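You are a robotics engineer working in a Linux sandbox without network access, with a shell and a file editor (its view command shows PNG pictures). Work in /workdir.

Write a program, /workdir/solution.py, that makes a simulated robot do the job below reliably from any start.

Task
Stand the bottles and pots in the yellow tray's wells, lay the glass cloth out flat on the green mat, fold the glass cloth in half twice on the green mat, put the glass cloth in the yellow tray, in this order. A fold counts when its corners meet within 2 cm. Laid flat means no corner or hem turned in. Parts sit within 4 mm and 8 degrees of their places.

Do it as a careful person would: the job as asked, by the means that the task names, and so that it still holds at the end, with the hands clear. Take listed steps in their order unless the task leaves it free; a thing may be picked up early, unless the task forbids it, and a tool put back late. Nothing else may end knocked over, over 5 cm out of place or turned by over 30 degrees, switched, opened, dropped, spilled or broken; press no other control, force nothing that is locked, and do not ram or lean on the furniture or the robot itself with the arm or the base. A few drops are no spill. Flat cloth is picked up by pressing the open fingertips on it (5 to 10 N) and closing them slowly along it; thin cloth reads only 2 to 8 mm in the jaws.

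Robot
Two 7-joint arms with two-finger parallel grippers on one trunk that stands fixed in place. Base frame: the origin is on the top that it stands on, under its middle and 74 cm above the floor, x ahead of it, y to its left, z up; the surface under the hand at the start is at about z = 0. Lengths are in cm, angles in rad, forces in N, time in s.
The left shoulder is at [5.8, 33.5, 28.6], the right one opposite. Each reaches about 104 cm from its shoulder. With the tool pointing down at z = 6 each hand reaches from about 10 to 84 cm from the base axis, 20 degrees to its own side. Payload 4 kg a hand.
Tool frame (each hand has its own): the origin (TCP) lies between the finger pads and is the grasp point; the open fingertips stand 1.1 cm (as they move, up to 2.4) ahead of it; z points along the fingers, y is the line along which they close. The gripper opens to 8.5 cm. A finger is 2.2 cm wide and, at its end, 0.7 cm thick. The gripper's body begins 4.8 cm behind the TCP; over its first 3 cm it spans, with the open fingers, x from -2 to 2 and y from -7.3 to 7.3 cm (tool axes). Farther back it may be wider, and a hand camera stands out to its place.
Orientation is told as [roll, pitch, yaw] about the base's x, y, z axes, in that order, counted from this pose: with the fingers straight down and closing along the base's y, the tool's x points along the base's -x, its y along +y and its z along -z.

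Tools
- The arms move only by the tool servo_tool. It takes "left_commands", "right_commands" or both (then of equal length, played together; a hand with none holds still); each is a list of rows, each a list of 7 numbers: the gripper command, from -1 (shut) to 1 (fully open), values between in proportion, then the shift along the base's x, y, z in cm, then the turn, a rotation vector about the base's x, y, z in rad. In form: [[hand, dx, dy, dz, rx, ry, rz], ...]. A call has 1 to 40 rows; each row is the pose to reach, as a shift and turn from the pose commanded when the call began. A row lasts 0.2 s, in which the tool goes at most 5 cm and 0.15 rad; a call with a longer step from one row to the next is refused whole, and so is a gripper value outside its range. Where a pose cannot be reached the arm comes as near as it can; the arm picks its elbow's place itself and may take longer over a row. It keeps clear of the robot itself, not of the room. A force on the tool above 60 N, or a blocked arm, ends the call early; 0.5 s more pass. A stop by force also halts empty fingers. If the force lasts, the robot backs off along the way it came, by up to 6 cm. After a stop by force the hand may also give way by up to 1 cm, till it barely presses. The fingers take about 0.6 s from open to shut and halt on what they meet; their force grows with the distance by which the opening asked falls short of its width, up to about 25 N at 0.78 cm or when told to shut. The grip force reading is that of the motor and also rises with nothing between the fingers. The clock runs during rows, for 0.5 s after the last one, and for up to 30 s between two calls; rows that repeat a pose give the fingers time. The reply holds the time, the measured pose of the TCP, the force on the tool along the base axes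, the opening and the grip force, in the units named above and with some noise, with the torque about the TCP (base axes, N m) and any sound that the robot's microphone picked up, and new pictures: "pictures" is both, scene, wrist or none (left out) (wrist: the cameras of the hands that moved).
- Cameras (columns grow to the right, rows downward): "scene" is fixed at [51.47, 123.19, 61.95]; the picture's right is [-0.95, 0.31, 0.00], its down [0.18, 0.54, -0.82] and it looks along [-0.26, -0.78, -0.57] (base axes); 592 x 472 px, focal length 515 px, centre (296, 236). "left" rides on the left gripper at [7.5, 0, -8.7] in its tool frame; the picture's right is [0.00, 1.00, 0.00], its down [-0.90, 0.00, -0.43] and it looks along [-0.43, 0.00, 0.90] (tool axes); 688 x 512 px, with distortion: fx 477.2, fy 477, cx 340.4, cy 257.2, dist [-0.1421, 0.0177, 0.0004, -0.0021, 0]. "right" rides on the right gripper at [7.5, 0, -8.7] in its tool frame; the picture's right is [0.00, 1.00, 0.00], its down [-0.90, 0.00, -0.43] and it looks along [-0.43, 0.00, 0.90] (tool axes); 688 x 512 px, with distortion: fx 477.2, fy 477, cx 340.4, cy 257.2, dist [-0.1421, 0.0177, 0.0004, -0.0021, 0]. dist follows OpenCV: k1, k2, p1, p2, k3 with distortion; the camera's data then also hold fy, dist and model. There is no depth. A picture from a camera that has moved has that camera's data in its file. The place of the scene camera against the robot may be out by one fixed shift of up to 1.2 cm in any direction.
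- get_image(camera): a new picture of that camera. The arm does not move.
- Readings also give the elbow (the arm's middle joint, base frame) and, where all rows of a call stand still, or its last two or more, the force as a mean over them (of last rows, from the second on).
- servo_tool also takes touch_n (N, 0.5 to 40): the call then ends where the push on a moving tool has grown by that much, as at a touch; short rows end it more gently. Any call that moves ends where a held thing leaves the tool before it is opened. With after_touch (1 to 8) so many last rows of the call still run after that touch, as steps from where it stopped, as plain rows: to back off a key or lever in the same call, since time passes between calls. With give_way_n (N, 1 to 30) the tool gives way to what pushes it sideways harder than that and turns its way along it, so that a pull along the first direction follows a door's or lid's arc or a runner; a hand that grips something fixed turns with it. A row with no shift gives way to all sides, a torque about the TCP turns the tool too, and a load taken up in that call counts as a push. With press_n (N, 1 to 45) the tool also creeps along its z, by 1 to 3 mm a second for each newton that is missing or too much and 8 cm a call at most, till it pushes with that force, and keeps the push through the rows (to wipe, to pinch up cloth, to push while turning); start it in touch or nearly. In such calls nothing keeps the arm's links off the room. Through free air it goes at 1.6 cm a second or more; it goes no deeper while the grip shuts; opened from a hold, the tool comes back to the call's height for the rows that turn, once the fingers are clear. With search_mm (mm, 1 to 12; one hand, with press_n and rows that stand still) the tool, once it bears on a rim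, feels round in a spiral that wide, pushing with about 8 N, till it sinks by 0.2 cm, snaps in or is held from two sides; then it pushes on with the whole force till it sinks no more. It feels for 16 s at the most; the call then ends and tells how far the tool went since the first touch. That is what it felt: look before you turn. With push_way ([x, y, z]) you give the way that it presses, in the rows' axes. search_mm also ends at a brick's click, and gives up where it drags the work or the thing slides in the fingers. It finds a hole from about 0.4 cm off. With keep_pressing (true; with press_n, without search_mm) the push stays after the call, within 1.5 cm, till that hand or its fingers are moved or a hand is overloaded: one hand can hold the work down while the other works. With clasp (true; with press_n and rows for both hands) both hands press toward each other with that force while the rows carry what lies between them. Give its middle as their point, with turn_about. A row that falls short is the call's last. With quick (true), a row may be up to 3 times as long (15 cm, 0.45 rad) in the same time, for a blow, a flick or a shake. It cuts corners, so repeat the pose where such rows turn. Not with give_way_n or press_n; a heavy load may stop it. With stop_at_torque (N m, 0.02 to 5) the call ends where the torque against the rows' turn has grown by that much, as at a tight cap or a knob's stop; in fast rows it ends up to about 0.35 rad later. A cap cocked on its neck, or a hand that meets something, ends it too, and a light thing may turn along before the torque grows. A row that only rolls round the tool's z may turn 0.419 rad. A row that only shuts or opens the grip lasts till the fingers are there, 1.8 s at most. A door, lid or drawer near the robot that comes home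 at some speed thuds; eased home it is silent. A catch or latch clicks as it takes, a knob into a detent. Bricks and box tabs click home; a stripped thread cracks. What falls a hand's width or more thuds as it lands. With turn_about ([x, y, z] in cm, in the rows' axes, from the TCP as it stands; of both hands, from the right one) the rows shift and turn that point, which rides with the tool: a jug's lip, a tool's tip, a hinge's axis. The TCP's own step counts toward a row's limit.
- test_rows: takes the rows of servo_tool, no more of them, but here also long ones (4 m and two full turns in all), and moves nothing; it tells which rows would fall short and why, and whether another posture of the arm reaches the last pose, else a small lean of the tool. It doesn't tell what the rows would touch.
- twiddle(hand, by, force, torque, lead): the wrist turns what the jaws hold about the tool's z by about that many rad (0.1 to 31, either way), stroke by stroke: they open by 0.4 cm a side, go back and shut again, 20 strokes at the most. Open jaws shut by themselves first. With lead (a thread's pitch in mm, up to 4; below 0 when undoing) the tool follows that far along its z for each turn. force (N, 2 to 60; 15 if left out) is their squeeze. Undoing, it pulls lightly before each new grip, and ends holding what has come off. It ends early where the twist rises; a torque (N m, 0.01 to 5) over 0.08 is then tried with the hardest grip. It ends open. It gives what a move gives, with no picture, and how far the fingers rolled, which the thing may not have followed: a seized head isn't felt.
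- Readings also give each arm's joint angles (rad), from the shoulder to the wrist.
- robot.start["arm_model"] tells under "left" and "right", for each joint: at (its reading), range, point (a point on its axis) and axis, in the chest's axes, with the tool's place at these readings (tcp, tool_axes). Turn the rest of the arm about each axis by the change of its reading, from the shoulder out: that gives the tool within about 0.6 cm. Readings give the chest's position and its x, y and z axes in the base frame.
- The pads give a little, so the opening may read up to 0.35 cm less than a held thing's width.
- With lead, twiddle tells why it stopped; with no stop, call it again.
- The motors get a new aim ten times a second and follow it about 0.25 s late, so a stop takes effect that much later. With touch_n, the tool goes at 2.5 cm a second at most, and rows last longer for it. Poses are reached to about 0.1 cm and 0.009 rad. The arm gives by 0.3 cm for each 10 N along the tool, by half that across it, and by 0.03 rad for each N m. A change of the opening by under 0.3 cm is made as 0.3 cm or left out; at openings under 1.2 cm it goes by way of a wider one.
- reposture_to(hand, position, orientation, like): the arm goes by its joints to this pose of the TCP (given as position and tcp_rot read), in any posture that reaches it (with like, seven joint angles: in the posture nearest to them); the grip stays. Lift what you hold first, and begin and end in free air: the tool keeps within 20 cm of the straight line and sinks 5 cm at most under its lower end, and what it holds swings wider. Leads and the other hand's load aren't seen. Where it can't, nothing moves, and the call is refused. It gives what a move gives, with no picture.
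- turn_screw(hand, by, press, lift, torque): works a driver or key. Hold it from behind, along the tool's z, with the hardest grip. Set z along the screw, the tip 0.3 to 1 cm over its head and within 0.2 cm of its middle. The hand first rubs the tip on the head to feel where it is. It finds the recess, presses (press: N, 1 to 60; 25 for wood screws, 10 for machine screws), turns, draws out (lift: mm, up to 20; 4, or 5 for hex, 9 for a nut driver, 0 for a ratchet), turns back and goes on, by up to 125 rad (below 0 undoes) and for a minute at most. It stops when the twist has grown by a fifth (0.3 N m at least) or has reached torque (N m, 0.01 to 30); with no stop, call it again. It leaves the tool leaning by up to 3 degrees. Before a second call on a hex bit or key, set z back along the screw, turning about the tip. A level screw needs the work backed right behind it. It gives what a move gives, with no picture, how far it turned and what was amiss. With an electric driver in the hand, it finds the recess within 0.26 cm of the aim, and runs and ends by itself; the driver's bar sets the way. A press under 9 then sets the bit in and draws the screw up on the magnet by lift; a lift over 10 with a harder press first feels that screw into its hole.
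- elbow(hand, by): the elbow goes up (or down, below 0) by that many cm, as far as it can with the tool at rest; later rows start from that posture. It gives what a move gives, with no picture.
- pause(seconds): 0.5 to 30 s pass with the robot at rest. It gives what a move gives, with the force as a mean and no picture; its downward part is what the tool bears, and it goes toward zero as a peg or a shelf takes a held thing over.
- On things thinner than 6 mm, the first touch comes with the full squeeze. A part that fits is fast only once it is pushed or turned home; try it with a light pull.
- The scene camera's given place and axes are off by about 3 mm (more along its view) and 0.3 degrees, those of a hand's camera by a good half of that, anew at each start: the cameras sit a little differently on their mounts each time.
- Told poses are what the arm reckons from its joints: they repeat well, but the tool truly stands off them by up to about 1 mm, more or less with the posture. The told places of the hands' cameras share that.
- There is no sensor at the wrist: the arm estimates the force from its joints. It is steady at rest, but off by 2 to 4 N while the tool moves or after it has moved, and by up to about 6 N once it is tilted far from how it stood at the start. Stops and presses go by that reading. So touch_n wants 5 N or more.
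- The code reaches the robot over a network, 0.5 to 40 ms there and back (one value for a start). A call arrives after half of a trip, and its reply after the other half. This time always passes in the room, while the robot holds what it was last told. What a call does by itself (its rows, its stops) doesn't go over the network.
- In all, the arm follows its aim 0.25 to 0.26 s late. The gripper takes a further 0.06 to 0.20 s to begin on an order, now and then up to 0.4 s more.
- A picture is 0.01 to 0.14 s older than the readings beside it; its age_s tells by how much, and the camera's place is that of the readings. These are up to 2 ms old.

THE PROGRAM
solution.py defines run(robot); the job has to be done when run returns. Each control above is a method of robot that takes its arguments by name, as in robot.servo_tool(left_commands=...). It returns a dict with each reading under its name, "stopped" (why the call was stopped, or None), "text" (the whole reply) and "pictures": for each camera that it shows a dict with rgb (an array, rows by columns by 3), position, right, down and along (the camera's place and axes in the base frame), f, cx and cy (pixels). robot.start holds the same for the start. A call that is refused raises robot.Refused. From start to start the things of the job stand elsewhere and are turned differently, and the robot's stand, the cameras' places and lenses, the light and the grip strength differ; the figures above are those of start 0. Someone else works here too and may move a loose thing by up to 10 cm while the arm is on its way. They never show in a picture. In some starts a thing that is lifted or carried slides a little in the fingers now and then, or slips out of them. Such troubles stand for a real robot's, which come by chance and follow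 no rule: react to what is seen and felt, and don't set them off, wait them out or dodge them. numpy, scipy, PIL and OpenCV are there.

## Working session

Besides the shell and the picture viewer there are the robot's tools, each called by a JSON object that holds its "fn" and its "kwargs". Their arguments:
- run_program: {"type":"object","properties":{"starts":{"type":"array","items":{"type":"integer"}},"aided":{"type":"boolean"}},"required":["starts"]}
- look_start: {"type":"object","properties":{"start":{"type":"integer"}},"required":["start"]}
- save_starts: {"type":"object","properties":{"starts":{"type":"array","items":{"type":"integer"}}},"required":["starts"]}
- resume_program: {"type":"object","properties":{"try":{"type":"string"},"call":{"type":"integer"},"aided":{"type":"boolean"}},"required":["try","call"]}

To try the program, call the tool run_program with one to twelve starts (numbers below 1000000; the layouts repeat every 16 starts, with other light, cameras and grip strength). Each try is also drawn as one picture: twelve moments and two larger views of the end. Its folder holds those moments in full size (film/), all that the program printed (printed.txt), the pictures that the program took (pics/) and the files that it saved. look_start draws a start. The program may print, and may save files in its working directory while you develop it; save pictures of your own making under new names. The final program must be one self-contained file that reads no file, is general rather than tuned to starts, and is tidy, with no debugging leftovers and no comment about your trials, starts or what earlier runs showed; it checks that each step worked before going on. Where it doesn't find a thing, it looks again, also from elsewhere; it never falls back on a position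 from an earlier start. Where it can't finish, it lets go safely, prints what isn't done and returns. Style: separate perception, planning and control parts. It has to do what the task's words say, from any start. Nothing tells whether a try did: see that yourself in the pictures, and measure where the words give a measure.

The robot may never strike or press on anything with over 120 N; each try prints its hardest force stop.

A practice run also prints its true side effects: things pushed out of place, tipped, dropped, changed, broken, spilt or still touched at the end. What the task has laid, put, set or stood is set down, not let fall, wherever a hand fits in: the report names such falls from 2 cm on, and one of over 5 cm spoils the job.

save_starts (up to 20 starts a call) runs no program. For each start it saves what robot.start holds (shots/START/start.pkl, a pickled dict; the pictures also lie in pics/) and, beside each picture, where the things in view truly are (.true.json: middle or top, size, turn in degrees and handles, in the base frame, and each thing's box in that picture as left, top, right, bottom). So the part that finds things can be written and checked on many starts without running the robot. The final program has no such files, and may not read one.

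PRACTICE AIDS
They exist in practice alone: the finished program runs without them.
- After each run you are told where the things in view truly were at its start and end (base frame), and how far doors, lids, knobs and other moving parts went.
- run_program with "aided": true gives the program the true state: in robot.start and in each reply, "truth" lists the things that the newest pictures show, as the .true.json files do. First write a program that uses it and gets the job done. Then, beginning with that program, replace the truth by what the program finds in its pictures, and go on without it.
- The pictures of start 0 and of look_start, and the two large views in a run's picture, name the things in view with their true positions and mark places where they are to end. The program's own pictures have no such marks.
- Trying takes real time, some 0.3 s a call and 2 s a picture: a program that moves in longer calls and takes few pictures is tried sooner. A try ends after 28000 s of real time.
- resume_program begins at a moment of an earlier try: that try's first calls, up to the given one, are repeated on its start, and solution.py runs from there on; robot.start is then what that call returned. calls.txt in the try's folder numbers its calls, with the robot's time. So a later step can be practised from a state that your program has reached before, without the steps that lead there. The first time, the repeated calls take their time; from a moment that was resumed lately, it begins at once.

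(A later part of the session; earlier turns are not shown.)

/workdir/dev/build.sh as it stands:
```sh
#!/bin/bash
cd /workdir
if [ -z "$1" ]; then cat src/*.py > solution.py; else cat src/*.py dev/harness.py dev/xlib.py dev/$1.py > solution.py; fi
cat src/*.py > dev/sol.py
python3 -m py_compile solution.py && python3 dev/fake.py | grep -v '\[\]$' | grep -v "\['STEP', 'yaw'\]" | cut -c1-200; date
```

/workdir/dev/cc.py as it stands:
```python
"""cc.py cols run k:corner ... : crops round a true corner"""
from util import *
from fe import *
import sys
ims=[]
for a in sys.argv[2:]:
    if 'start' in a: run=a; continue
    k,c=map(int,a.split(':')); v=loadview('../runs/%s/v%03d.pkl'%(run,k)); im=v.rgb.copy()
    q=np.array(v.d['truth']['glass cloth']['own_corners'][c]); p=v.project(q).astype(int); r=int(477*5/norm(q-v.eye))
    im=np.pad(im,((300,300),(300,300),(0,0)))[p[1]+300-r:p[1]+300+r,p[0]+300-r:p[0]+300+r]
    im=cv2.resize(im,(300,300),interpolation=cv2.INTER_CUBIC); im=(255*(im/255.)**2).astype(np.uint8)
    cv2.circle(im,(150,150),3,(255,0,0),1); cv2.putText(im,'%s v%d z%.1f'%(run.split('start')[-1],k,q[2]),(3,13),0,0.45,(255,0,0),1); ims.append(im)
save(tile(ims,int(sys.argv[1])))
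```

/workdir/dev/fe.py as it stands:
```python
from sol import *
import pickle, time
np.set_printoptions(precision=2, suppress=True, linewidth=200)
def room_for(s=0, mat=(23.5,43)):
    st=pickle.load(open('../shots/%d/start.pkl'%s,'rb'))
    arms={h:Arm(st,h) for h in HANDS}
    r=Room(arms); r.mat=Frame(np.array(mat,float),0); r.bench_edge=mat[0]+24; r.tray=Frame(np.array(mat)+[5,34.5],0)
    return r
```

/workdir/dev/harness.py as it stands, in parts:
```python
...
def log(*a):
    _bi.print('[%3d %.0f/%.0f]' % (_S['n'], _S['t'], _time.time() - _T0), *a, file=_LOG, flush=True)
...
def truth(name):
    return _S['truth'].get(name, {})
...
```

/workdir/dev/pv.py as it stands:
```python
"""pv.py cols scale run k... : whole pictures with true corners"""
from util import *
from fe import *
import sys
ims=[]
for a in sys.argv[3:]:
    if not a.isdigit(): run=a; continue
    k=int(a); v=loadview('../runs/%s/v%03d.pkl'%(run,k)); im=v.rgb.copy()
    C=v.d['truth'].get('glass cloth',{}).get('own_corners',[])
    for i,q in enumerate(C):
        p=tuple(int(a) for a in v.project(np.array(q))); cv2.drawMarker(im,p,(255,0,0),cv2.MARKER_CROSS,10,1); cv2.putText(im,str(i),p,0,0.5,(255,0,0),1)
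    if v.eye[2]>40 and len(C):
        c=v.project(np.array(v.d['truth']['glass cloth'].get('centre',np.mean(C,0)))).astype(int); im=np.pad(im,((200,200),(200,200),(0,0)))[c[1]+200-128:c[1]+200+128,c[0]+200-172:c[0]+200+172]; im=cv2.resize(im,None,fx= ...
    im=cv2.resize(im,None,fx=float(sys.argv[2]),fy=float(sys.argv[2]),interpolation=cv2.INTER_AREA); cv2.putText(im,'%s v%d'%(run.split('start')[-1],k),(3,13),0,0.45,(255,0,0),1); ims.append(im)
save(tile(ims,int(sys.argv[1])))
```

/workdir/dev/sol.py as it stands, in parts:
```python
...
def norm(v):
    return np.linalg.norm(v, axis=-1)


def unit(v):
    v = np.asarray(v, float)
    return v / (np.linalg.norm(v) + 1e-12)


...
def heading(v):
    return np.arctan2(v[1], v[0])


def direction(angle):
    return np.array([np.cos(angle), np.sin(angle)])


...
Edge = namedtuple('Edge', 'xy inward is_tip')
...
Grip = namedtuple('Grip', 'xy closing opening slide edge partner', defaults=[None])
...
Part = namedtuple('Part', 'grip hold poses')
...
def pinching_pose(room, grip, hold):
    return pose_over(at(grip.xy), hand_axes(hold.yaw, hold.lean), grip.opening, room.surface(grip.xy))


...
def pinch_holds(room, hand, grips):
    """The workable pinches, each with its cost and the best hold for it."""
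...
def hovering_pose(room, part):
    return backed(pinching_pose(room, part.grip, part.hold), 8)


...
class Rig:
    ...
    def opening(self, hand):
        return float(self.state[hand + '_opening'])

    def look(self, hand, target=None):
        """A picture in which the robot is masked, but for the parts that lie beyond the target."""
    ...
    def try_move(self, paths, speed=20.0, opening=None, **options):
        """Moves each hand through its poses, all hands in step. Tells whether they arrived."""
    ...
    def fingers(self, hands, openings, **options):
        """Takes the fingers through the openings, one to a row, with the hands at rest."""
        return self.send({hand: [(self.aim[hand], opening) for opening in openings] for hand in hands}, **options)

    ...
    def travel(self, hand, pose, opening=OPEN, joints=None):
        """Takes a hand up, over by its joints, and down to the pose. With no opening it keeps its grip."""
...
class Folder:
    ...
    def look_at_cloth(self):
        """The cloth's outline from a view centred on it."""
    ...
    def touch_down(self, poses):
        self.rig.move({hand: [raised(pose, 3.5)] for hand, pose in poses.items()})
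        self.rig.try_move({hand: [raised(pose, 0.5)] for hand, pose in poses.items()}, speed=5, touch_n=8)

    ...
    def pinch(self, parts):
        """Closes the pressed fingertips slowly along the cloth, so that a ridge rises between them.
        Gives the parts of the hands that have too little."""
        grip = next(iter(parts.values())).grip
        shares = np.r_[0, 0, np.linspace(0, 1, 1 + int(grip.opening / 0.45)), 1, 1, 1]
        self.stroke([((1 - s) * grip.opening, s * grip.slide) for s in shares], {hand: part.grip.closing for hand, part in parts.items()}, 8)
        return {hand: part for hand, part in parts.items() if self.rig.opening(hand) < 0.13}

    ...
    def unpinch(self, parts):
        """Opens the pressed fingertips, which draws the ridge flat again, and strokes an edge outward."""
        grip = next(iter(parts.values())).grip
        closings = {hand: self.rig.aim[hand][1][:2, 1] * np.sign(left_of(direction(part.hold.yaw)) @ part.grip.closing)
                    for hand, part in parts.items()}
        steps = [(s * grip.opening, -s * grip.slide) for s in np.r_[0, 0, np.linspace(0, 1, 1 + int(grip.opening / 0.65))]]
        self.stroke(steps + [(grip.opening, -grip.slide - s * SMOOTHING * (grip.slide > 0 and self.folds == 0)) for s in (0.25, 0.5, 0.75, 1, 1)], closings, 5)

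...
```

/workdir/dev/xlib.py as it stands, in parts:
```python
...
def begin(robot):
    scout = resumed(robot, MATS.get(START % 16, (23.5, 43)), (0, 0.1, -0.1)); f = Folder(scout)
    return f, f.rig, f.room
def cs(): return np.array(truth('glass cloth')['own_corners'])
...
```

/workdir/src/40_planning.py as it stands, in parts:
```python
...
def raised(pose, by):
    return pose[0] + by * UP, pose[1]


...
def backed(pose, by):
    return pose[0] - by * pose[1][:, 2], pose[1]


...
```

View /tmp/m.png

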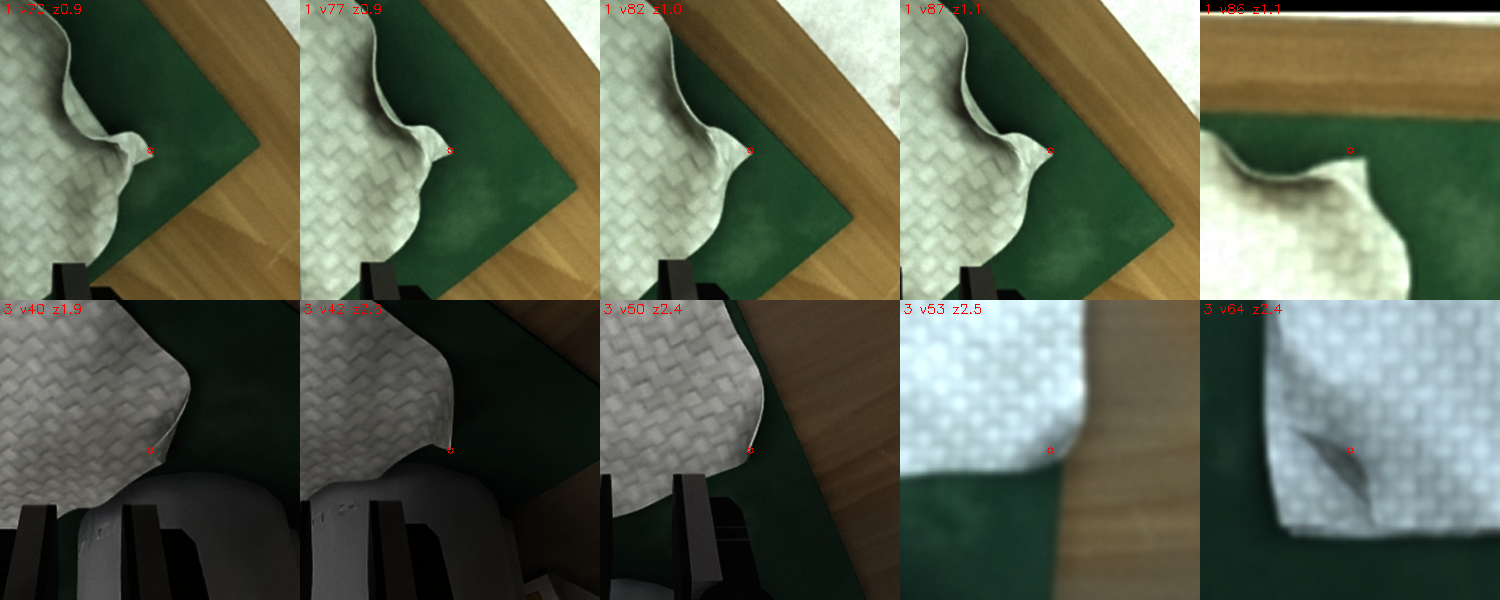

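```bash
cd /workdir/dev; cat xlib.py x16.py t_full.py; grep -n "look_at_cloth" ../runs/054_start6/log.txt | cut -c1-200 | sed -n '4,8p'; grep -n "look_at_cloth" ../runs/054_start5/log.txt | cut -c1-200 | sed -n '4,8p'; grep -n "look_at_cloth" ../runs/054_start1/log.txt | cut -c1-300 | tail -4;  grep -n "look_at_cloth" ../runs/054_start3/log.txt | cut -c1-300 | sed -n '10,18p'
```

```text
def corners(rig, tag='', hand='left'):
    rig.look(hand)
    c = np.array(truth('glass cloth')['own_corners'])
    log('SNAP', 'v%d' % _S['k'], tag or '-', rig.opening(hand), ' '.join('(%.1f,%.1f,%.1f)' % tuple(p) for p in c))
    return c
def scene(rig, tag):
    cv2.imwrite('scene_%s.png' % tag, rig.robot.get_image(camera='scene')['pictures']['scene']['rgb'][..., ::-1])
def do_cloth(folder, n, strict=False):
    if strict: folder.spread = lambda cloth: 1 / 0
    for k in range(n):
        try:
            if folder.advance(): log('DONE'); return
        except Trouble as e:
            log('TROUBLE', e)
    folder.look_at_cloth()
def variant(n, name='q'):
    import random
    try:
        p = '/workdir/dev/queue_' + name
        k = len(open(p).read()); open(p, 'a').write('x'); log('NOTE queue', k)
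    except Exception as e:
        k = random.SystemRandom().randrange(n); log('NOTE random', k, e)
    return k % n
def side_camera(rig, xy=(36, 5), yaw=np.pi / 2, z=12):
    axes = np.column_stack([UP, np.cross(at(direction(yaw)), UP), at(direction(yaw))])
    rig.travel('right', (at(xy, z), axes))
def state(rig, tag, hand='right'):
    rig.look(hand); c = np.array(truth('glass cloth')['own_corners'])
    log('SNAP', 'v%d' % _S['k'], tag, '%.2f' % rig.opening('left'), 'gap %.1f' % gaps()[0][-1], ' '.join('(%.1f,%.1f,%.1f)' % tuple(p) for p in c))
def filmed(f, every):
    follow = f.follow
    def g(paths, speed):
        n = len(next(iter(paths.values())))
        marks = sorted(set([int(round(s * n)) for s in every] + [0, n]))
        for a, b in zip(marks, marks[1:]):
            follow({h: p[a:b] for h, p in paths.items()}, speed); state(f.rig, 'way%d' % b)
    f.follow = g
def tb(rig, tag, T, hand='right'):
    rig.look(hand); c = np.array(truth('glass cloth')['own_corners']); B = [i for i in range(4) if i not in T]
    log('SNAP', 'v%d' % _S['k'], tag, 'gap %.1f' % gaps()[0][-1], 'T-B', c[T].mean(0) - c[B].mean(0), 'pairs %.1f %.1f' % (norm(c[T[0]] - c[T[1]]), norm(c[B[0]] - c[B[1]])), ' '.join('(%.1f,%.1f,%.1f)' % tuple(p) for p in c))
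MATS = {0: (23.5, 43), 1: (23.5, 38), 5: (23.5, 38), 8: (23.5, 33), 10: (18.5, 38)}
def begin(robot):
    scout = resumed(robot, MATS.get(START % 16, (23.5, 43)), (0, 0.1, -0.1)); f = Folder(scout)
    return f, f.rig, f.room
def cs(): return np.array(truth('glass cloth')['own_corners'])
def both(rig, tag): state(rig, tag, 'left'); state(rig, tag, 'right')
def watcher(rig, xy=(52, 13), a=2.05, z=6):
    rig.travel('right', (at(xy, z), np.column_stack([UP, np.cross(at(direction(a)), UP), at(direction(a))])))
def aimed(u, elevation, side=1):
    """fingers along heading u and down by elevation; camera to the left (side 1) or right of u"""
    z = at(direction(u) * np.cos(elevation), -np.sin(elevation)); x = side * at(left_of(direction(u)))
    return np.column_stack([x, np.cross(z, x), z])
def tips_at(spot, axes, opening=0.0): return np.asarray(spot, float) - fingertip_reach(opening) * axes[:, 2], axes
def slerp(a, b, s): return Rotation.from_rotvec(s * turn_between(a, b)).as_matrix() @ a
def swivel(f, pivot, press_at, closing, angle, opening=6.0, force=4):
    rig, room = f.rig, f.room
    _, grip, hold = min(pinch_holds(room, 'left', [Grip(press_at, closing, opening, 0.0, None)]), key=lambda o: o[0] + abs(wrist_twist(room.arms['left'], press_at, o[2].yaw + angle / 2)) * 0.1)
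    down = pinching_pose(room, grip, hold)
    rig.travel('left', raised(down, 4), opening); rig.try_move({'left': [raised(down, 0.6)]}, speed=5, touch_n=8)
    p, a = rig.aim['left']; c = at(pivot, p[2])
    rig.send({'left': [((c + turn(UP, s * angle) @ (p - c), turn(UP, s * angle) @ a), opening) for s in np.r_[0, 0, 0, np.linspace(0, 1, 14), 1]]}, press_n=force, push_way=[0, 0, -1])
    rig.move({'left': [raised(rig.aim['left'], 5)]}, speed=8)
def drag(f, press_at, closing, legs, opening=7.0, force=8):
    """legs: [(xy, angle)] of the press point"""
    rig, room = f.rig, f.room
    _, grip, hold = min(pinch_holds(room, 'left', [Grip(press_at, closing, opening, 0.0, None)]), key=lambda o: o[0] + abs(wrist_twist(room.arms['left'], press_at, o[2].yaw + legs[-1][1] / 2)) * 0.3)
    down = pinching_pose(room, grip, hold)
    rig.travel('left', raised(down, 4), opening); rig.try_move({'left': [raised(down, 0.6)]}, speed=5, touch_n=8)
    keys = np.array([[*press_at, 0]] + [[*xy, a] for xy, a in legs])
    steps = np.vstack([keys[:1]] * 3 + [np.linspace(a, b, 2 + int(max(norm(b[:2] - a[:2]) / 1.0, abs(b[2] - a[2]) / 0.08)))[1:] for a, b in zip(keys, keys[1:])] + [keys[-1:]])
    p, a = rig.aim['left']; pass
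    rig.send({'left': [((at(s[:2], p[2]) + turn(UP, s[2]) @ at(p[:2] - press_at), turn(UP, s[2]) @ a), opening) for s in steps]}, press_n=force, push_way=[0, 0, -1])
    rig.move({'left': [raised(rig.aim['left'], 5)]}, speed=8)
def level_axes(way, slope=0.0):
    z = at(np.cos(slope) * direction(way), -np.sin(slope)); y = -at(left_of(direction(way)))
    return np.column_stack([np.cross(y, z), y, z])
def rel(rig, tag, holder):
    viewer = HANDS[holder == 'left']; rig.look(viewer); c = cs() - rig.pose(holder)[0]
    log('SNAP', 'v%d' % _S['k'], tag, '%.2f' % rig.opening(holder), ' '.join('(%.1f,%.1f,%.1f)' % tuple(p) for p in c))
def shake(rig, hand, axis, amp, n=3):
    p, a = rig.aim[hand]
    rig.send({hand: [((p + s * amp * axis, a), rig.asked[hand]) for s in [1, 1, -1, -1] * n + [0, 0, 0, 0, 0]]}, quick=True)
    rig.aim[hand] = p, a
def run(robot):
    global SNAPS
    try:
        f, rig, room = begin(robot); f.folds = 1; f.expected = np.array([room.bench_edge - 12.5, 38.]); SNAPS = True
        do_cloth(f, 8, True)
    except ZeroDivisionError: log('TROUBLE would spread')
    except Exception: log(_tb.format_exc())
CLOTH_TRIES = 22
49:[192 385/673] look_at_cloth () -> cloth ('v33', 943, np.int64(2), '(F([31.11  9.37] 0.001), [30.68 31.32], 2.95, [0.45 0.44 4.19 0.08])', (0.95, [[46.1, -6.7, 0.6], [43.6, 21.9, 0.1], [15.9, 25.0, 
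58:[216 445/776] look_at_cloth () -> cloth ('v36', 979, np.int64(3), '(F([28.  38.7] -0.033), [31.17 31.6 ], 1.18, [ 1.46  0.01  0.97 -0.08])', (0.99, [[43.1, 22.3, 0.7], [44.1, 52.9, 0.6], [12.8, 55.
62:[233 476/809] look_at_cloth () -> cloth ('v38', 988, np.int64(4), '(F([27.29 38.01] -0.033), [31.36 31.59], 0.59, [ 0.54  0.11  0.78 -0.04])', (1.0, [[42.5, 21.5, 0.7], [43.5, 52.5, 0.6], [12.1, 54
66:[246 501/834] look_at_cloth () -> cloth ('v40', 993, np.int64(4), '(F([29.21 39.81] -0.035), [31.41 31.64], 0.36, [ 0.52  0.    0.23 -0.02])', (1.0, [[44.4, 23.3, 0.6], [45.7, 54.8, 0.6], [14.1, 56
73:[270 562/934] look_at_cloth () -> cloth ('v43', 503, np.int64(4), '(F([34.78 39.06] -0.014), [15.86 31.79], 0.42, [0.64 0.19 0.15 0.44])', (0.52, [[42.5, 23.0, 0.8], [43.0, 54.4, 0.9], [43.1, 54.8,
51:[190 395/722] look_at_cloth () -> cloth ('v33', 883, np.int64(2), '(F([28.38 36.31] -0.028), [31.38 28.2 ], 2.41, [ 0.88  1.51  1.16 -0.04])', (0.88, [[13.1, 51.2, 0.5], [43.7, 48.6, 2.1], [42.5, 2
60:[212 459/835] look_at_cloth () -> cloth ('v36', 967, np.int64(4), '(F([27.03 34.43] -0.018), [31.06 31.38], 1.38, [ 1.69  0.33  0.85 -0.26])', (0.97, [[11.3, 50.6, 0.6], [42.1, 49.0, 2.0], [42.1, 1
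64:[228 495/868] look_at_cloth () -> cloth ('v38', 980, np.int64(3), '(F([25.35 33.09] -0.043), [31.44 31.5 ], 0.85, [ 0.3   0.37  1.03 -0.11])', (0.98, [[10.3, 49.7, 0.6], [40.9, 47.4, 2.0], [40.4, 1
68:[241 520/892] look_at_cloth () -> cloth ('v40', 984, np.int64(4), '(F([25.58 33.32] -0.043), [31.46 31.52], 0.34, [ 0.36  0.3   0.25 -0.11])', (0.99, [[10.4, 49.8, 0.6], [41.7, 48.2, 1.5], [40.5, 1
75:[268 589/1019] look_at_cloth () -> cloth ('v43', 507, np.int64(4), '(F([35.07 36.34] 0.002), [15.94 31.85], 0.31, [0.38 0.4  0.22 0.22])', (0.49, [[42.9, 52.4, 0.4], [42.9, 51.6, 1.6], [42.8, 20.5,
165:[546 1195/2158] look_at_cloth () -> cloth ('v83', 919, np.int64(1), '(F([33.8  31.35] -0.016), [31.7 31.5], 1.25, [0.05 1.11 0.05 1.63])', (0.97, [[18.0, 16.2, 0.4], [19.2, 46.1, 1.0], [49.8, 47.0, 0.1], [48.1, 17.2, 0.1]]))
173:[570 1253/2264] look_at_cloth () -> cloth ('v86', 991, np.int64(3), '(F([27.93 36.31] 0.012), [31.52 31.68], 1.37, [-0.04  1.78  0.2   0.85])', (0.99, [[12.4, 20.7, 0.4], [12.6, 51.6, 0.4], [43.6, 52.7, 0.8], [43.1, 22.7, 1.1]]))
177:[583 1278/2291] look_at_cloth () -> cloth ('v88', 1004, np.int64(2), '(F([31.06 32.7 ] 0.011), [30.98 31.86], 1.31, [ 0.14  1.83 -0.06  0.85])', (0.99, [[15.9, 17.2, 0.4], [16.0, 48.1, 0.4], [47.1, 49.2, 0.5], [46.3, 18.9, 0.1]]))
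181:[596 1302/2324] look_at_cloth () -> cloth ('v90', 983, np.int64(2), '(F([31.32 32.08] 0.018), [30.36 31.67], 1.06, [-0.03  1.45  0.16  0.76])', (0.99, [[16.6, 16.4, 0.4], [16.6, 47.5, 0.4], [47.7, 48.6, 0.4], [46.8, 18.3, 0.1]]))
97:[312 659/1096] look_at_cloth () -> cloth ('v49', 981, np.int64(2), '(F([28.37 37.88] 0.028), [31.48 31.53], 1.93, [1.24 0.18 0.37 2.42])', (0.98, [[44.4, 22.5, 0.4], [43.3, 53.9, 1.1], [12.3, 50.7, 0.4], [14.3, 23.7, 2.4]]))
101:[328 691/1144] look_at_cloth () -> cloth ('v51', 990, np.int64(3), '(F([27.65 37.24] 0.032), [31.5  31.51], 0.76, [0.95 0.02 0.35 0.85])', (0.99, [[43.9, 21.8, 0.4], [42.7, 53.2, 1.1], [11.6, 51.6, 0.4], [13.8, 22.5, 2.5]]))
105:[339 710/1178] look_at_cloth () -> cloth ('v53', 997, np.int64(3), '(F([27.4  37.47] 0.032), [31.62 31.6 ], 0.75, [ 1.05 -0.08  0.56  0.09])', (0.99, [[43.8, 22.0, 0.4], [42.4, 53.4, 1.1], [11.0, 52.7, 0.4], [13.7, 22.8, 2.5]]))
112:[363 772/1307] look_at_cloth () -> cloth ('v56', 509, np.int64(4), '(F([34.99 38.82] 0.001), [15.98 31.88], 0.31, [0.49 0.04 0.3  0.43])', (0.5, [[43.1, 23.1, 0.4], [42.8, 54.0, 1.3], [43.0, 54.7, 0.4], [42.8, 23.3, 0.4]]))
116:[375 796/1357] look_at_cloth () -> cloth ('v58', 462, np.int64(2), '(F([34.28 35.06] -0.029), [31.7  15.96], 0.24, [0.41 0.12 0.1  0.31])', (0.51, [[49.7, 42.5, -1.9], [19.5, 43.3, 1.3], [18.9, 43.4, 0.4], [48.2, 41.7, -2.5]]))
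120:[388 817/1396] look_at_cloth () -> cloth ('v60', 459, np.int64(2), '(F([34.46 34.96] -0.010), [31.7  15.95], 0.25, [0.41 0.15 0.14 0.27])', (0.49, [[49.6, 42.7, -2.1], [19.6, 42.9, 1.3], [18.9, 43.1, 0.4], [47.9, 41.9, -2.7]]))
124:[411 887/1507] look_at_cloth () -> cloth ('v61', 261, np.int64(4), '(F([26.49 35.46] -0.035), [15.93 16.45], 0.35, [0.36 0.27 0.38 0.5 ])', (0.26, [[19.3, 43.6, 1.2], [19.4, 43.3, 1.0], [18.9, 43.4, 0.4], [21.6, 40.8, 2.4]]))
129:[426 917/1565] look_at_cloth () -> cloth ('v64', 216, np.int64(2), '(F([42.15 35.06] -0.005), [15.8  16.48], 0.36, [0.33 0.15 0.21 0.52])', (0.26, [[34.9, 42.9, 1.2], [34.9, 42.7, 1.0], [34.5, 42.7, 0.4], [37.3, 40.2, 2.4]]))
135:[440 964/1689] look_at_cloth () -> cloth ('v66', 245, np.int64(4), '(F([31.82 79.51] -0.110), [15.98 15.43], 0.52, [0.23 0.18 0.25 0.66])', (0.26, [[23.2, 72.8, 1.2], [23.4, 72.8, 1.0], [23.3, 72.8, 0.5], [25.9, 75.3, 2.5]]))
```

```bash
cd /workdir/dev; cat >> xlib.py <<'E'
def tip_state(f, tag, i, hand='left'):
    f.rig.look(hand); t = truth('glass cloth'); c = cs(); m = c[(i + 2) % 4]
    a, b = c[(i + 1) % 4], c[(i - 1) % 4]
    log('SNAP', 'v%d' % _S['k'], tag, 'op %.2f' % f.rig.opening(hand), 'corner', c[i], 'sides %.1f %.1f diag %.1f' % tuple(norm(c[i, :2] - q[:2]) for q in (a, b, m)), 'top', t['top_z'])
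def corner_part(f, i, inside, opening, slide, hand='left', slew=0.0):
    c = cs(); inward = unit(c[(i + 2) % 4, :2] - c[i, :2]); closing = direction(heading(inward) + slew)
    grip = Grip(c[i, :2] + inside * inward, closing, opening, slide, Edge(c[i, :2], inward, True))
    _, grip, hold = min(pinch_holds(f.room, hand, [grip]), key=lambda o: o[0]); part = Part(grip, hold, [])
    f.rig.travel(hand, hovering_pose(f.room, part), opening)
    f.touch_down({hand: pinching_pose(f.room, grip, hold)})
    return {hand: part}
def lift_look(f, tag, i, hand='left'):
    f.rig.try_move({hand: [backed(f.rig.aim[hand], 7)]}, speed=8); tip_state(f, tag, i, hand)
def press_corner(f, i, inside, force, seconds):
    corner_part(f, i, inside, 0.0, 0.0)
    for _ in range(max(1, round(seconds / 5))): f.rig.fingers(['left'], [0.0] * int(5 * min(5, seconds)), press_n=force, push_way=[0, 0, -1])
    lift_look(f, 'press%d-%ds' % (force, seconds), i)
def pinch_corner(f, i, margin, opening, seconds, lift=0):
    parts = corner_part(f, i, margin + opening / 2, opening, opening / 2); f.pinch(parts); tip_state(f, 'pinched', i)
    down = f.rig.aim['left']
    if lift: f.rig.try_move({'left': [raised(down, lift)]}, speed=8)
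    if seconds: f.rig.state = f.rig.robot.pause(seconds=seconds)
    if lift: f.rig.try_move({'left': [raised(down, 0.4)]}, speed=8)
    f.unpinch(parts); lift_look(f, 'pinch m%.1f o%.1f %ds' % (margin, opening, seconds), i)
E
cat > x23.py <<'E'
def run(robot):
    try:
        f, rig, room = begin(robot); f.expected = np.array([25.5, 33.]); f.look_at_cloth()
        for i in (1, 2): tip_state(f, 'start', i)
        press_corner(f, 1, 0.8, 8, 2); press_corner(f, 1, 0.8, 20, 10); press_corner(f, 1, 0.8, 40, 20)
        pinch_corner(f, 2, 1.1, 4.4, 0); pinch_corner(f, 2, 1.1, 4.4, 25)
        press_corner(f, 2, 3.2, 20, 10)
        pinch_corner(f, 2, -0.8, 4.4, 5)
        press_corner(f, 2, 1.5, 8, 2); press_corner(f, 2, 1.5, 30, 15)
        pinch_corner(f, 1, 0.0, 2.6, 0)
        f.look_at_cloth()
    except Exception: log(_tb.format_exc())
E
./build.sh x23
```

```text
unused: ['aimed', 'both', 'do_cloth', 'drag', 'filmed', 'level_axes', 'rel', 'scene', 'shake', 'side_camera', 'slerp', 'swivel', 'tb', 'tips_at', 'variant', 'watcher']
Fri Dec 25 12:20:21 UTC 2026
```

{"fn": "resume_program", "kwargs": {"try": "054_start5", "call": 241, "aided": true}}

```text
start 5: the program ran to its end; ended at 739 s after 106 calls; force stops 0; side effects: none; picture: runs/056_start5/film.png
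truly, at the start (base frame, cm): resin bottle middle [16.9, 12.1, 4.1], turned 111.0 degrees; hardener bottle middle [8.8, 62.7, 3.3], turned -131.0 degrees; pigment pot middle [7.8, 10.8, 2.1], turned -74.0 degrees; gel coat pot middle [6.8, 78.8, 2.4], turned 139.0 degrees; glass cloth middle [30.2, 3.5, 1.7], its own corners [[26.4, 1.2, 2.8], [26.2, 9.3, 1.5], [26.7, 8.5, 1.8], [39.9, -8.0, 0.1]], 28% lying open; green mat top [23.5, 38.0, 0.3], turned -90.0 degrees; yellow tray top [32.1, 72.5, 0.4], turned -90.0 degrees; shackle pack middle [28.5, -20.0, 0.8], turned 5.0 degrees; yellow tray middle [28.5, 72.5, 1.2], turned 90.0 degrees; brown mailer right inner wall middle [32.0, -31.6, 0.2], turned to 0.0 degrees (shut 90.0, open 0.0)
truly, at the end (base frame, cm): resin bottle middle [17.6, 65.2, 4.5], turned -115.0 degrees; hardener bottle middle [17.7, 70.0, 3.7], turned -116.0 degrees; pigment pot middle [17.7, 74.6, 2.5], turned 17.0 degrees; gel coat pot middle [17.8, 80.2, 2.8], turned 124.0 degrees; glass cloth middle [30.5, 30.4, 0.4], its own corners [[15.6, 47.2, 0.6], [46.1, 44.3, 0.3], [45.3, 13.6, 0.1], [13.9, 16.0, 0.5]], 99% lying open; green mat top [23.5, 38.0, 0.3], turned -90.0 degrees; yellow tray top [32.1, 72.7, 0.4], turned -91.0 degrees; brown mailer right front ear middle [40.4, -39.6, 0.2], turned to -0.0 degrees (shut 90.0, open 0.0); brown mailer front wall middle [40.5, -51.0, 0.2], turned to 0.0 degrees (shut 90.0, open 0.0); brown mailer middle [32.0, -51.0, 0.2], turned 90.0 degrees; brown mailer right outer wall middle [32.0, -38.5, 0.2], turned to -0.0 degrees (shut 90.0, open 0.0); brown mailer right wall top middle [32.0, -35.0, 0.2], turned to 0.0 degrees (shut 90.0, open 0.0); brown mailer right inner wall middle [32.0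, -31.6, 0.2], turned to 0.0 degrees (shut 90.0, open 0.0); brown mailer right back ear middle [23.6, -39.6, 0.2], turned to 0.0 degrees (shut 90.0, open 0.0); brown mailer back wall middle [23.4, -51.0, 0.2], turned to -0.0 degrees (shut 90.0, open 0.0); brown mailer left front ear middle [40.4, -62.4, 0.2], turned to -0.0 degrees (shut 90.0, open 0.0)
truly, parts that move: brown mailer right inner wall turns from 90 (shut) to 0 (open) degrees: 0 at the start, 0 to 0 on the way, 0 at the end; brown mailer right front ear turns from 90 (shut) to 0 (open) degrees: -0 at the start, -0 to -0 on the way, -0 at the end; brown mailer front wall turns from 90 (shut) to 0 (open) degrees: 0 at the start, 0 to 0 on the way, 0 at the end; brown mailer right outer wall turns from 90 (shut) to 0 (open) degrees: -0 at the start, -0 to -0 on the way, -0 at the end; brown mailer right wall top turns from 90 (shut) to 0 (open) degrees: 0 at the start, 0 to 0 on the way, 0 at the end; brown mailer right back ear turns from 90 (shut) to 0 (open) degrees: 0 at the start, 0 to 0 on the way, 0 at the end; brown mailer back wall turns from 90 (shut) to 0 (open) degrees: -0 at the start, -0 to -0 on the way, -0 at the end; brown mailer left front ear turns from 90 (shut) to 0 (open) degrees: -0 at the start, -0 to -0 on the way, -0 at the end
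```

```bash
cd /workdir/dev; grep -v PINCH ../runs/056_start5/log.txt | grep -v LANDED | cut -c1-200; python3 cc.py 7 056_start5 4:1 5:1 6:1 7:2 8:2 9:2 10:2 11:2 12:2 13:2 14:2 15:2 16:1 17:1
```

```text
[  0 520/595] BEGUN
[  2 521/598] look_at_cloth () -> cloth ('v1', 974, 4, '(F([25.53 33.41] -0.044), [31.29 31.34], 0.27, [ 0.35  0.27  0.25 -0.07])', (0.99, [[10.4, 49.8, 0.6], [41.7, 48.2, 1.5], [40.5, 17.0, 0.4], [9.
[  3 521/599] SNAP v2 start op 8.51 corner [41.7 48.2  1.5] sides 31.2 31.3 diag 44.0 top 1.5
[  4 521/600] SNAP v3 start op 8.51 corner [40.5 17.   0.4] sides 31.3 31.2 diag 44.5 top 1.5
[ 12 536/614] SNAP v4 press8-2s op 0.00 corner [41.7 48.2  1.5] sides 31.2 31.3 diag 44.0 top 1.5
[ 21 554/645] SNAP v5 press20-10s op 0.00 corner [41.7 48.2  1.5] sides 31.2 31.3 diag 44.0 top 1.5
[ 32 584/690] SNAP v6 press40-20s op 0.00 corner [41.7 48.2  1.4] sides 31.2 31.3 diag 44.0 top 1.4
[ 39 596/704] SNAP v7 pinched op 0.19 corner [37.6 20.3  0.3] sides 28.3 28.0 diag 39.8 top 2.3
[ 42 601/714] SNAP v8 pinch m1.1 o4.4 0s op 4.45 corner [41.7 15.8  0.2] sides 31.4 31.1 diag 44.4 top 1.5
[ 49 610/726] SNAP v9 pinched op 0.19 corner [38.7 19.1  0.3] sides 28.1 27.6 diag 39.5 top 2.3
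[ 53 641/793] SNAP v10 pinch m1.1 o4.4 25s op 4.42 corner [42.8 14.5  0.4] sides 31.2 31.1 diag 44.4 top 1.5
[ 62 660/821] SNAP v11 press20-10s op 0.00 corner [42.8 14.4  0.4] sides 31.2 31.2 diag 44.5 top 1.5
[ 69 669/832] SNAP v12 pinched op 0.00 corner [42.9 15.2  0.2] sides 31.0 30.0 diag 43.4 top 1.5
[ 73 680/850] SNAP v13 pinch m-0.8 o4.4 5s op 4.42 corner [44.1 12.7  0.1] sides 31.5 31.3 diag 44.8 top 1.5
[ 81 690/862] SNAP v14 press8-2s op 0.00 corner [44.1 12.7  0.1] sides 31.5 31.3 diag 44.8 top 1.5
[ 91 714/904] SNAP v15 press30-15s op 0.00 corner [44.1 12.7  0.1] sides 31.5 31.3 diag 44.8 top 1.5
[ 96 723/912]   . servo_tool stopped in row 4 (left hand): the force on the tool changed by as much as was asked; the comman  [44.52, 43.19, 2.85] [38.04, -45.0, 29.92]
[ 98 725/919] SNAP v16 pinched op 0.16 corner [43.8 42.3  0.4] sides 29.6 29.6 diag 41.3 top 1.4
[101 730/929] SNAP v17 pinch m0.0 o2.6 0s op 2.59 corner [46.1 44.3  0.3] sides 30.7 30.6 diag 42.9 top 1.2
[106 739/937] look_at_cloth () -> cloth ('v18', 973, 3, '(F([30.42 30.59] -0.064), [31.22 31.25], 0.94, [ 0.24  0.14  1.34 -0.1 ])', (0.99, [[15.6, 47.2, 0.6], [46.1, 44.3, 0.3], [45.3, 13.6, 0.1], [1
```

View /tmp/m.png

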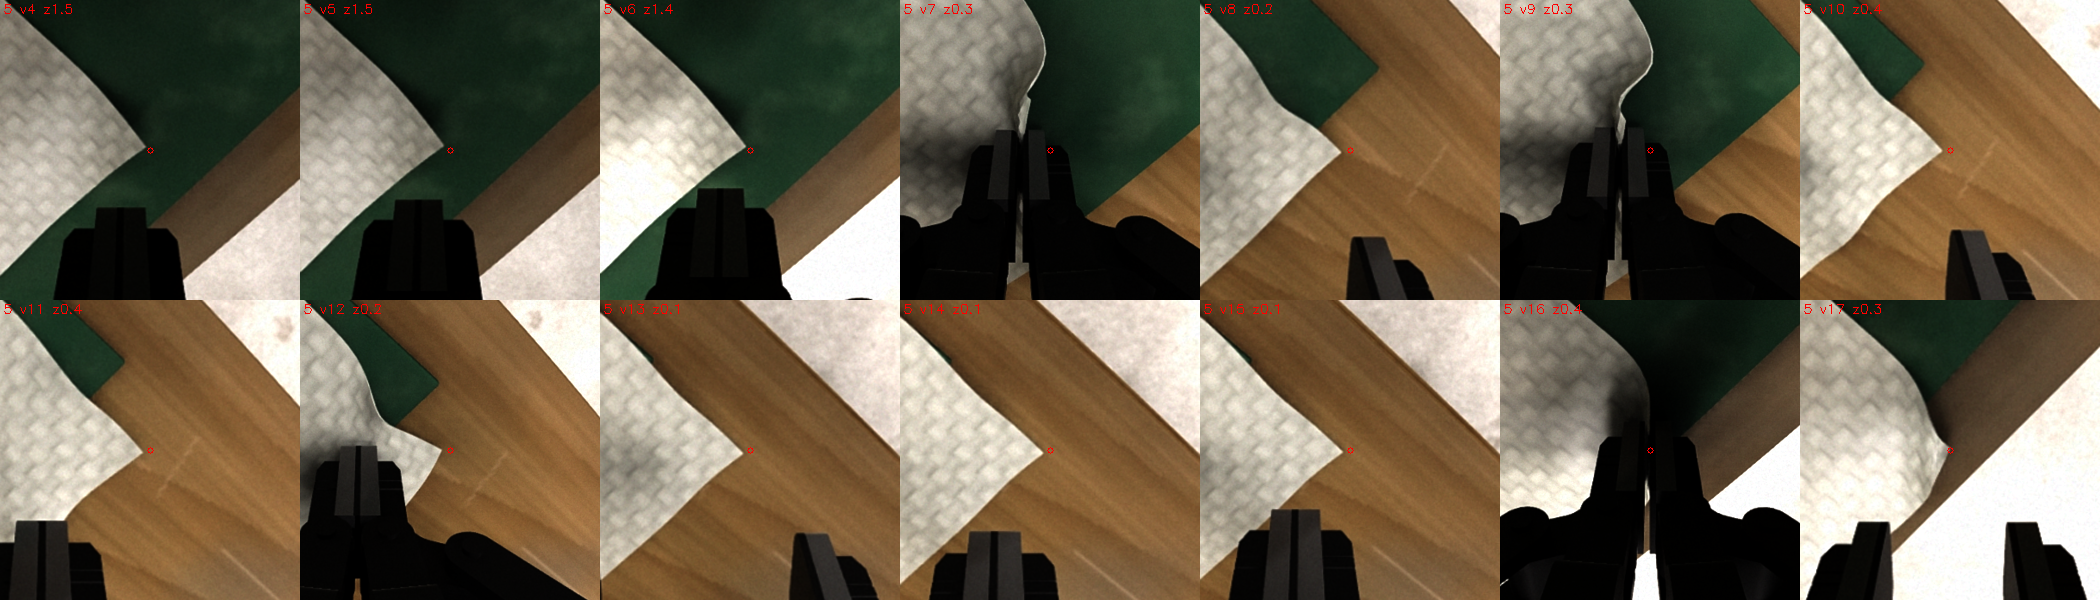

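```bash
cd /workdir/dev; python3 pv.py 4 0.7 054_start8 48 51 55 56 054_start5 40 43 47 48 054_start11 45 48 50 51; for s in 8 5 11; do grep "look_at_cloth\|EASE\|PERFORM\|  \. " ../runs/054_start$s/log.txt | grep -A9 -B1 "PERFORM.*'left': ('\[2[5-9]\.[0-9 ]* 4" | tail -12 | sed 's/np.int64//; s/look_at_cloth () -> cloth//' | cut -c1-260; done
```

```text
[288 586/1002]  ('v48', 996, (4), '(F([29.39 33.02] -0.031), [31.56 31.6 ], 0.42, [ 0.37 -0.1   0.56  0.35])', (0.98, [[14.3, 49.5, 0.4], [45.1, 48.2, 0.6], [44.7, 16.7, 0.3], [13.3, 18.0, 0.5]]))
[288 586/1004] PERFORM {'right': ('[28.97 19.62]', '(1.54, 0.00)', '[28.32 19.92  3.86]', '[0.24 0.29]'), 'left': ('[29.8  46.41]', '(-1.60, 0.00)', '[28.32 48.09  3.86]', '[ 0.24 -0.29]')}
[316 660/1170]  ('v51', 511, (2), '(F([35.02 34.14] 0.004), [15.99 32.13], 0.93, [0.57 0.31 0.8  1.23])', (0.5, [[41.9, 50.4, 0.4], [42.8, 49.3, 0.6], [42.7, 18.2, 0.4], [42.7, 19.0, 0.4]]))
[328 685/1231]  ('v53', 459, (0), '(F([33.92 30.89] -0.038), [31.7  15.92], 0.85, [1.09 0.16 0.2  0.89])', (0.51, [[18.2, 38.5, 0.4], [19.3, 39.4, 0.7], [50.0, 37.5, -1.3], [49.4, 37.8, -1.0]]))
[341 708/1272]  ('v55', 457, (0), '(F([34.06 31.  ] -0.017), [31.7  15.92], 0.83, [1.12 0.13 0.27 0.92])', (0.5, [[18.1, 38.3, 0.4], [19.3, 39.2, 0.7], [49.9, 37.9, -1.4], [49.4, 38.2, -1.0]]))
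[351 746/1323] EASE 0.0 [0.19, 0.19]
[354 756/1372] EASE 1.6 [1.55, 1.61]
[365 779/1395]  ('v56', 264, (2), '(F([25.75 30.  ] 0.149), [16.15 16.51], 0.69, [0.96 0.36 0.53 0.98])', (0.27, [[16.4, 35.3, 0.4], [17.2, 36.5, 0.8], [17.7, 36.1, 2.2], [18.4, 36.8, 2.0]]))
[377 800/1421]  ('v59', 264, (2), '(F([25.71 29.93] 0.150), [16.1  16.51], 0.72, [1.01 0.39 0.59 0.95])', (0.27, [[16.4, 35.3, 0.4], [17.2, 36.5, 0.8], [17.7, 36.1, 2.2], [18.4, 36.8, 2.0]]))
[389 821/1443]  ('v62', 264, (2), '(F([25.68 29.92] 0.151), [16.1  16.52], 0.73, [1.01 0.38 0.61 0.95])', (0.27, [[16.4, 35.3, 0.4], [17.2, 36.5, 0.8], [17.7, 36.1, 2.2], [18.4, 36.8, 2.0]]))
[401 841/1468]  ('v65', 264, (2), '(F([25.67 29.94] 0.150), [16.11 16.52], 0.74, [1.01 0.38 0.56 0.95])', (0.27, [[16.4, 35.3, 0.4], [17.2, 36.5, 0.8], [17.7, 36.1, 2.2], [18.4, 36.8, 2.0]]))
[241 520/892]  ('v40', 984, (4), '(F([25.58 33.32] -0.043), [31.46 31.52], 0.34, [ 0.36  0.3   0.25 -0.11])', (0.99, [[10.4, 49.8, 0.6], [41.7, 48.2, 1.5], [40.5, 17.0, 0.4], [9.2, 18.6, 0.5]]))
[241 520/894] PERFORM {'right': ('[25.01 19.93]', '(1.53, 0.00)', '[28.34 22.44  3.86]', '[0.24 0.29]'), 'left': ('[26.15 46.71]', '(-1.61, -0.25)', '[27.8  50.59  4.07]', '[ 0.47 -0.28]')}
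[268 589/1019]  ('v43', 507, (4), '(F([35.07 36.34] 0.002), [15.94 31.85], 0.31, [0.38 0.4  0.22 0.22])', (0.49, [[42.9, 52.4, 0.4], [42.9, 51.6, 1.6], [42.8, 20.5, 0.4], [42.8, 21.1, 0.4]]))
[280 613/1071]  ('v45', 461, (2), '(F([33.82 33.23] -0.028), [31.7  15.88], 0.35, [0.17 0.07 0.28 0.2 ])', (0.52, [[18.1, 41.3, 0.4], [18.9, 41.3, 1.6], [49.4, 40.0, -1.5], [49.0, 40.1, -1.2]]))
[293 635/1100]  ('v47', 457, (2), '(F([33.97 33.13] -0.012), [31.7  15.87], 0.33, [0.16 0.08 0.34 0.17])', (0.51, [[18.2, 41.0, 0.4], [19.0, 40.9, 1.6], [49.4, 40.2, -1.5], [48.9, 40.2, -1.3]]))
[303 672/1157] EASE 0.0 [0.19, 0.26]
[306 683/1211] EASE 1.6 [1.57, 1.44]
[316 704/1244]  ('v48', 258, (3), '(F([25.75 33.15] 0.055), [15.84 16.34], 0.41, [0.33 0.35 0.61 0.31])', (0.27, [[17.7, 41.0, 0.4], [18.3, 41.1, 1.0], [17.5, 39.2, 0.9], [17.9, 39.6, 1.2]]))
[329 728/1278]  ('v51', 258, (4), '(F([25.71 33.16] 0.059), [15.79 16.37], 0.45, [0.17 0.29 0.7  0.34])', (0.27, [[17.7, 41.0, 0.4], [18.3, 41.1, 1.0], [17.5, 39.2, 0.9], [17.9, 39.6, 1.2]]))
[342 752/1312]  ('v54', 258, (4), '(F([25.71 33.16] 0.059), [15.8  16.38], 0.45, [0.18 0.31 0.72 0.36])', (0.27, [[17.7, 41.0, 0.4], [18.3, 41.1, 1.0], [17.5, 39.2, 0.9], [17.9, 39.6, 1.2]]))
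[355 776/1346]  ('v57', 258, (4), '(F([25.71 33.16] 0.059), [15.79 16.37], 0.46, [0.15 0.3  0.69 0.33])', (0.27, [[17.7, 41.0, 0.4], [18.3, 41.1, 1.0], [17.5, 39.2, 0.9], [17.9, 39.6, 1.2]]))
```

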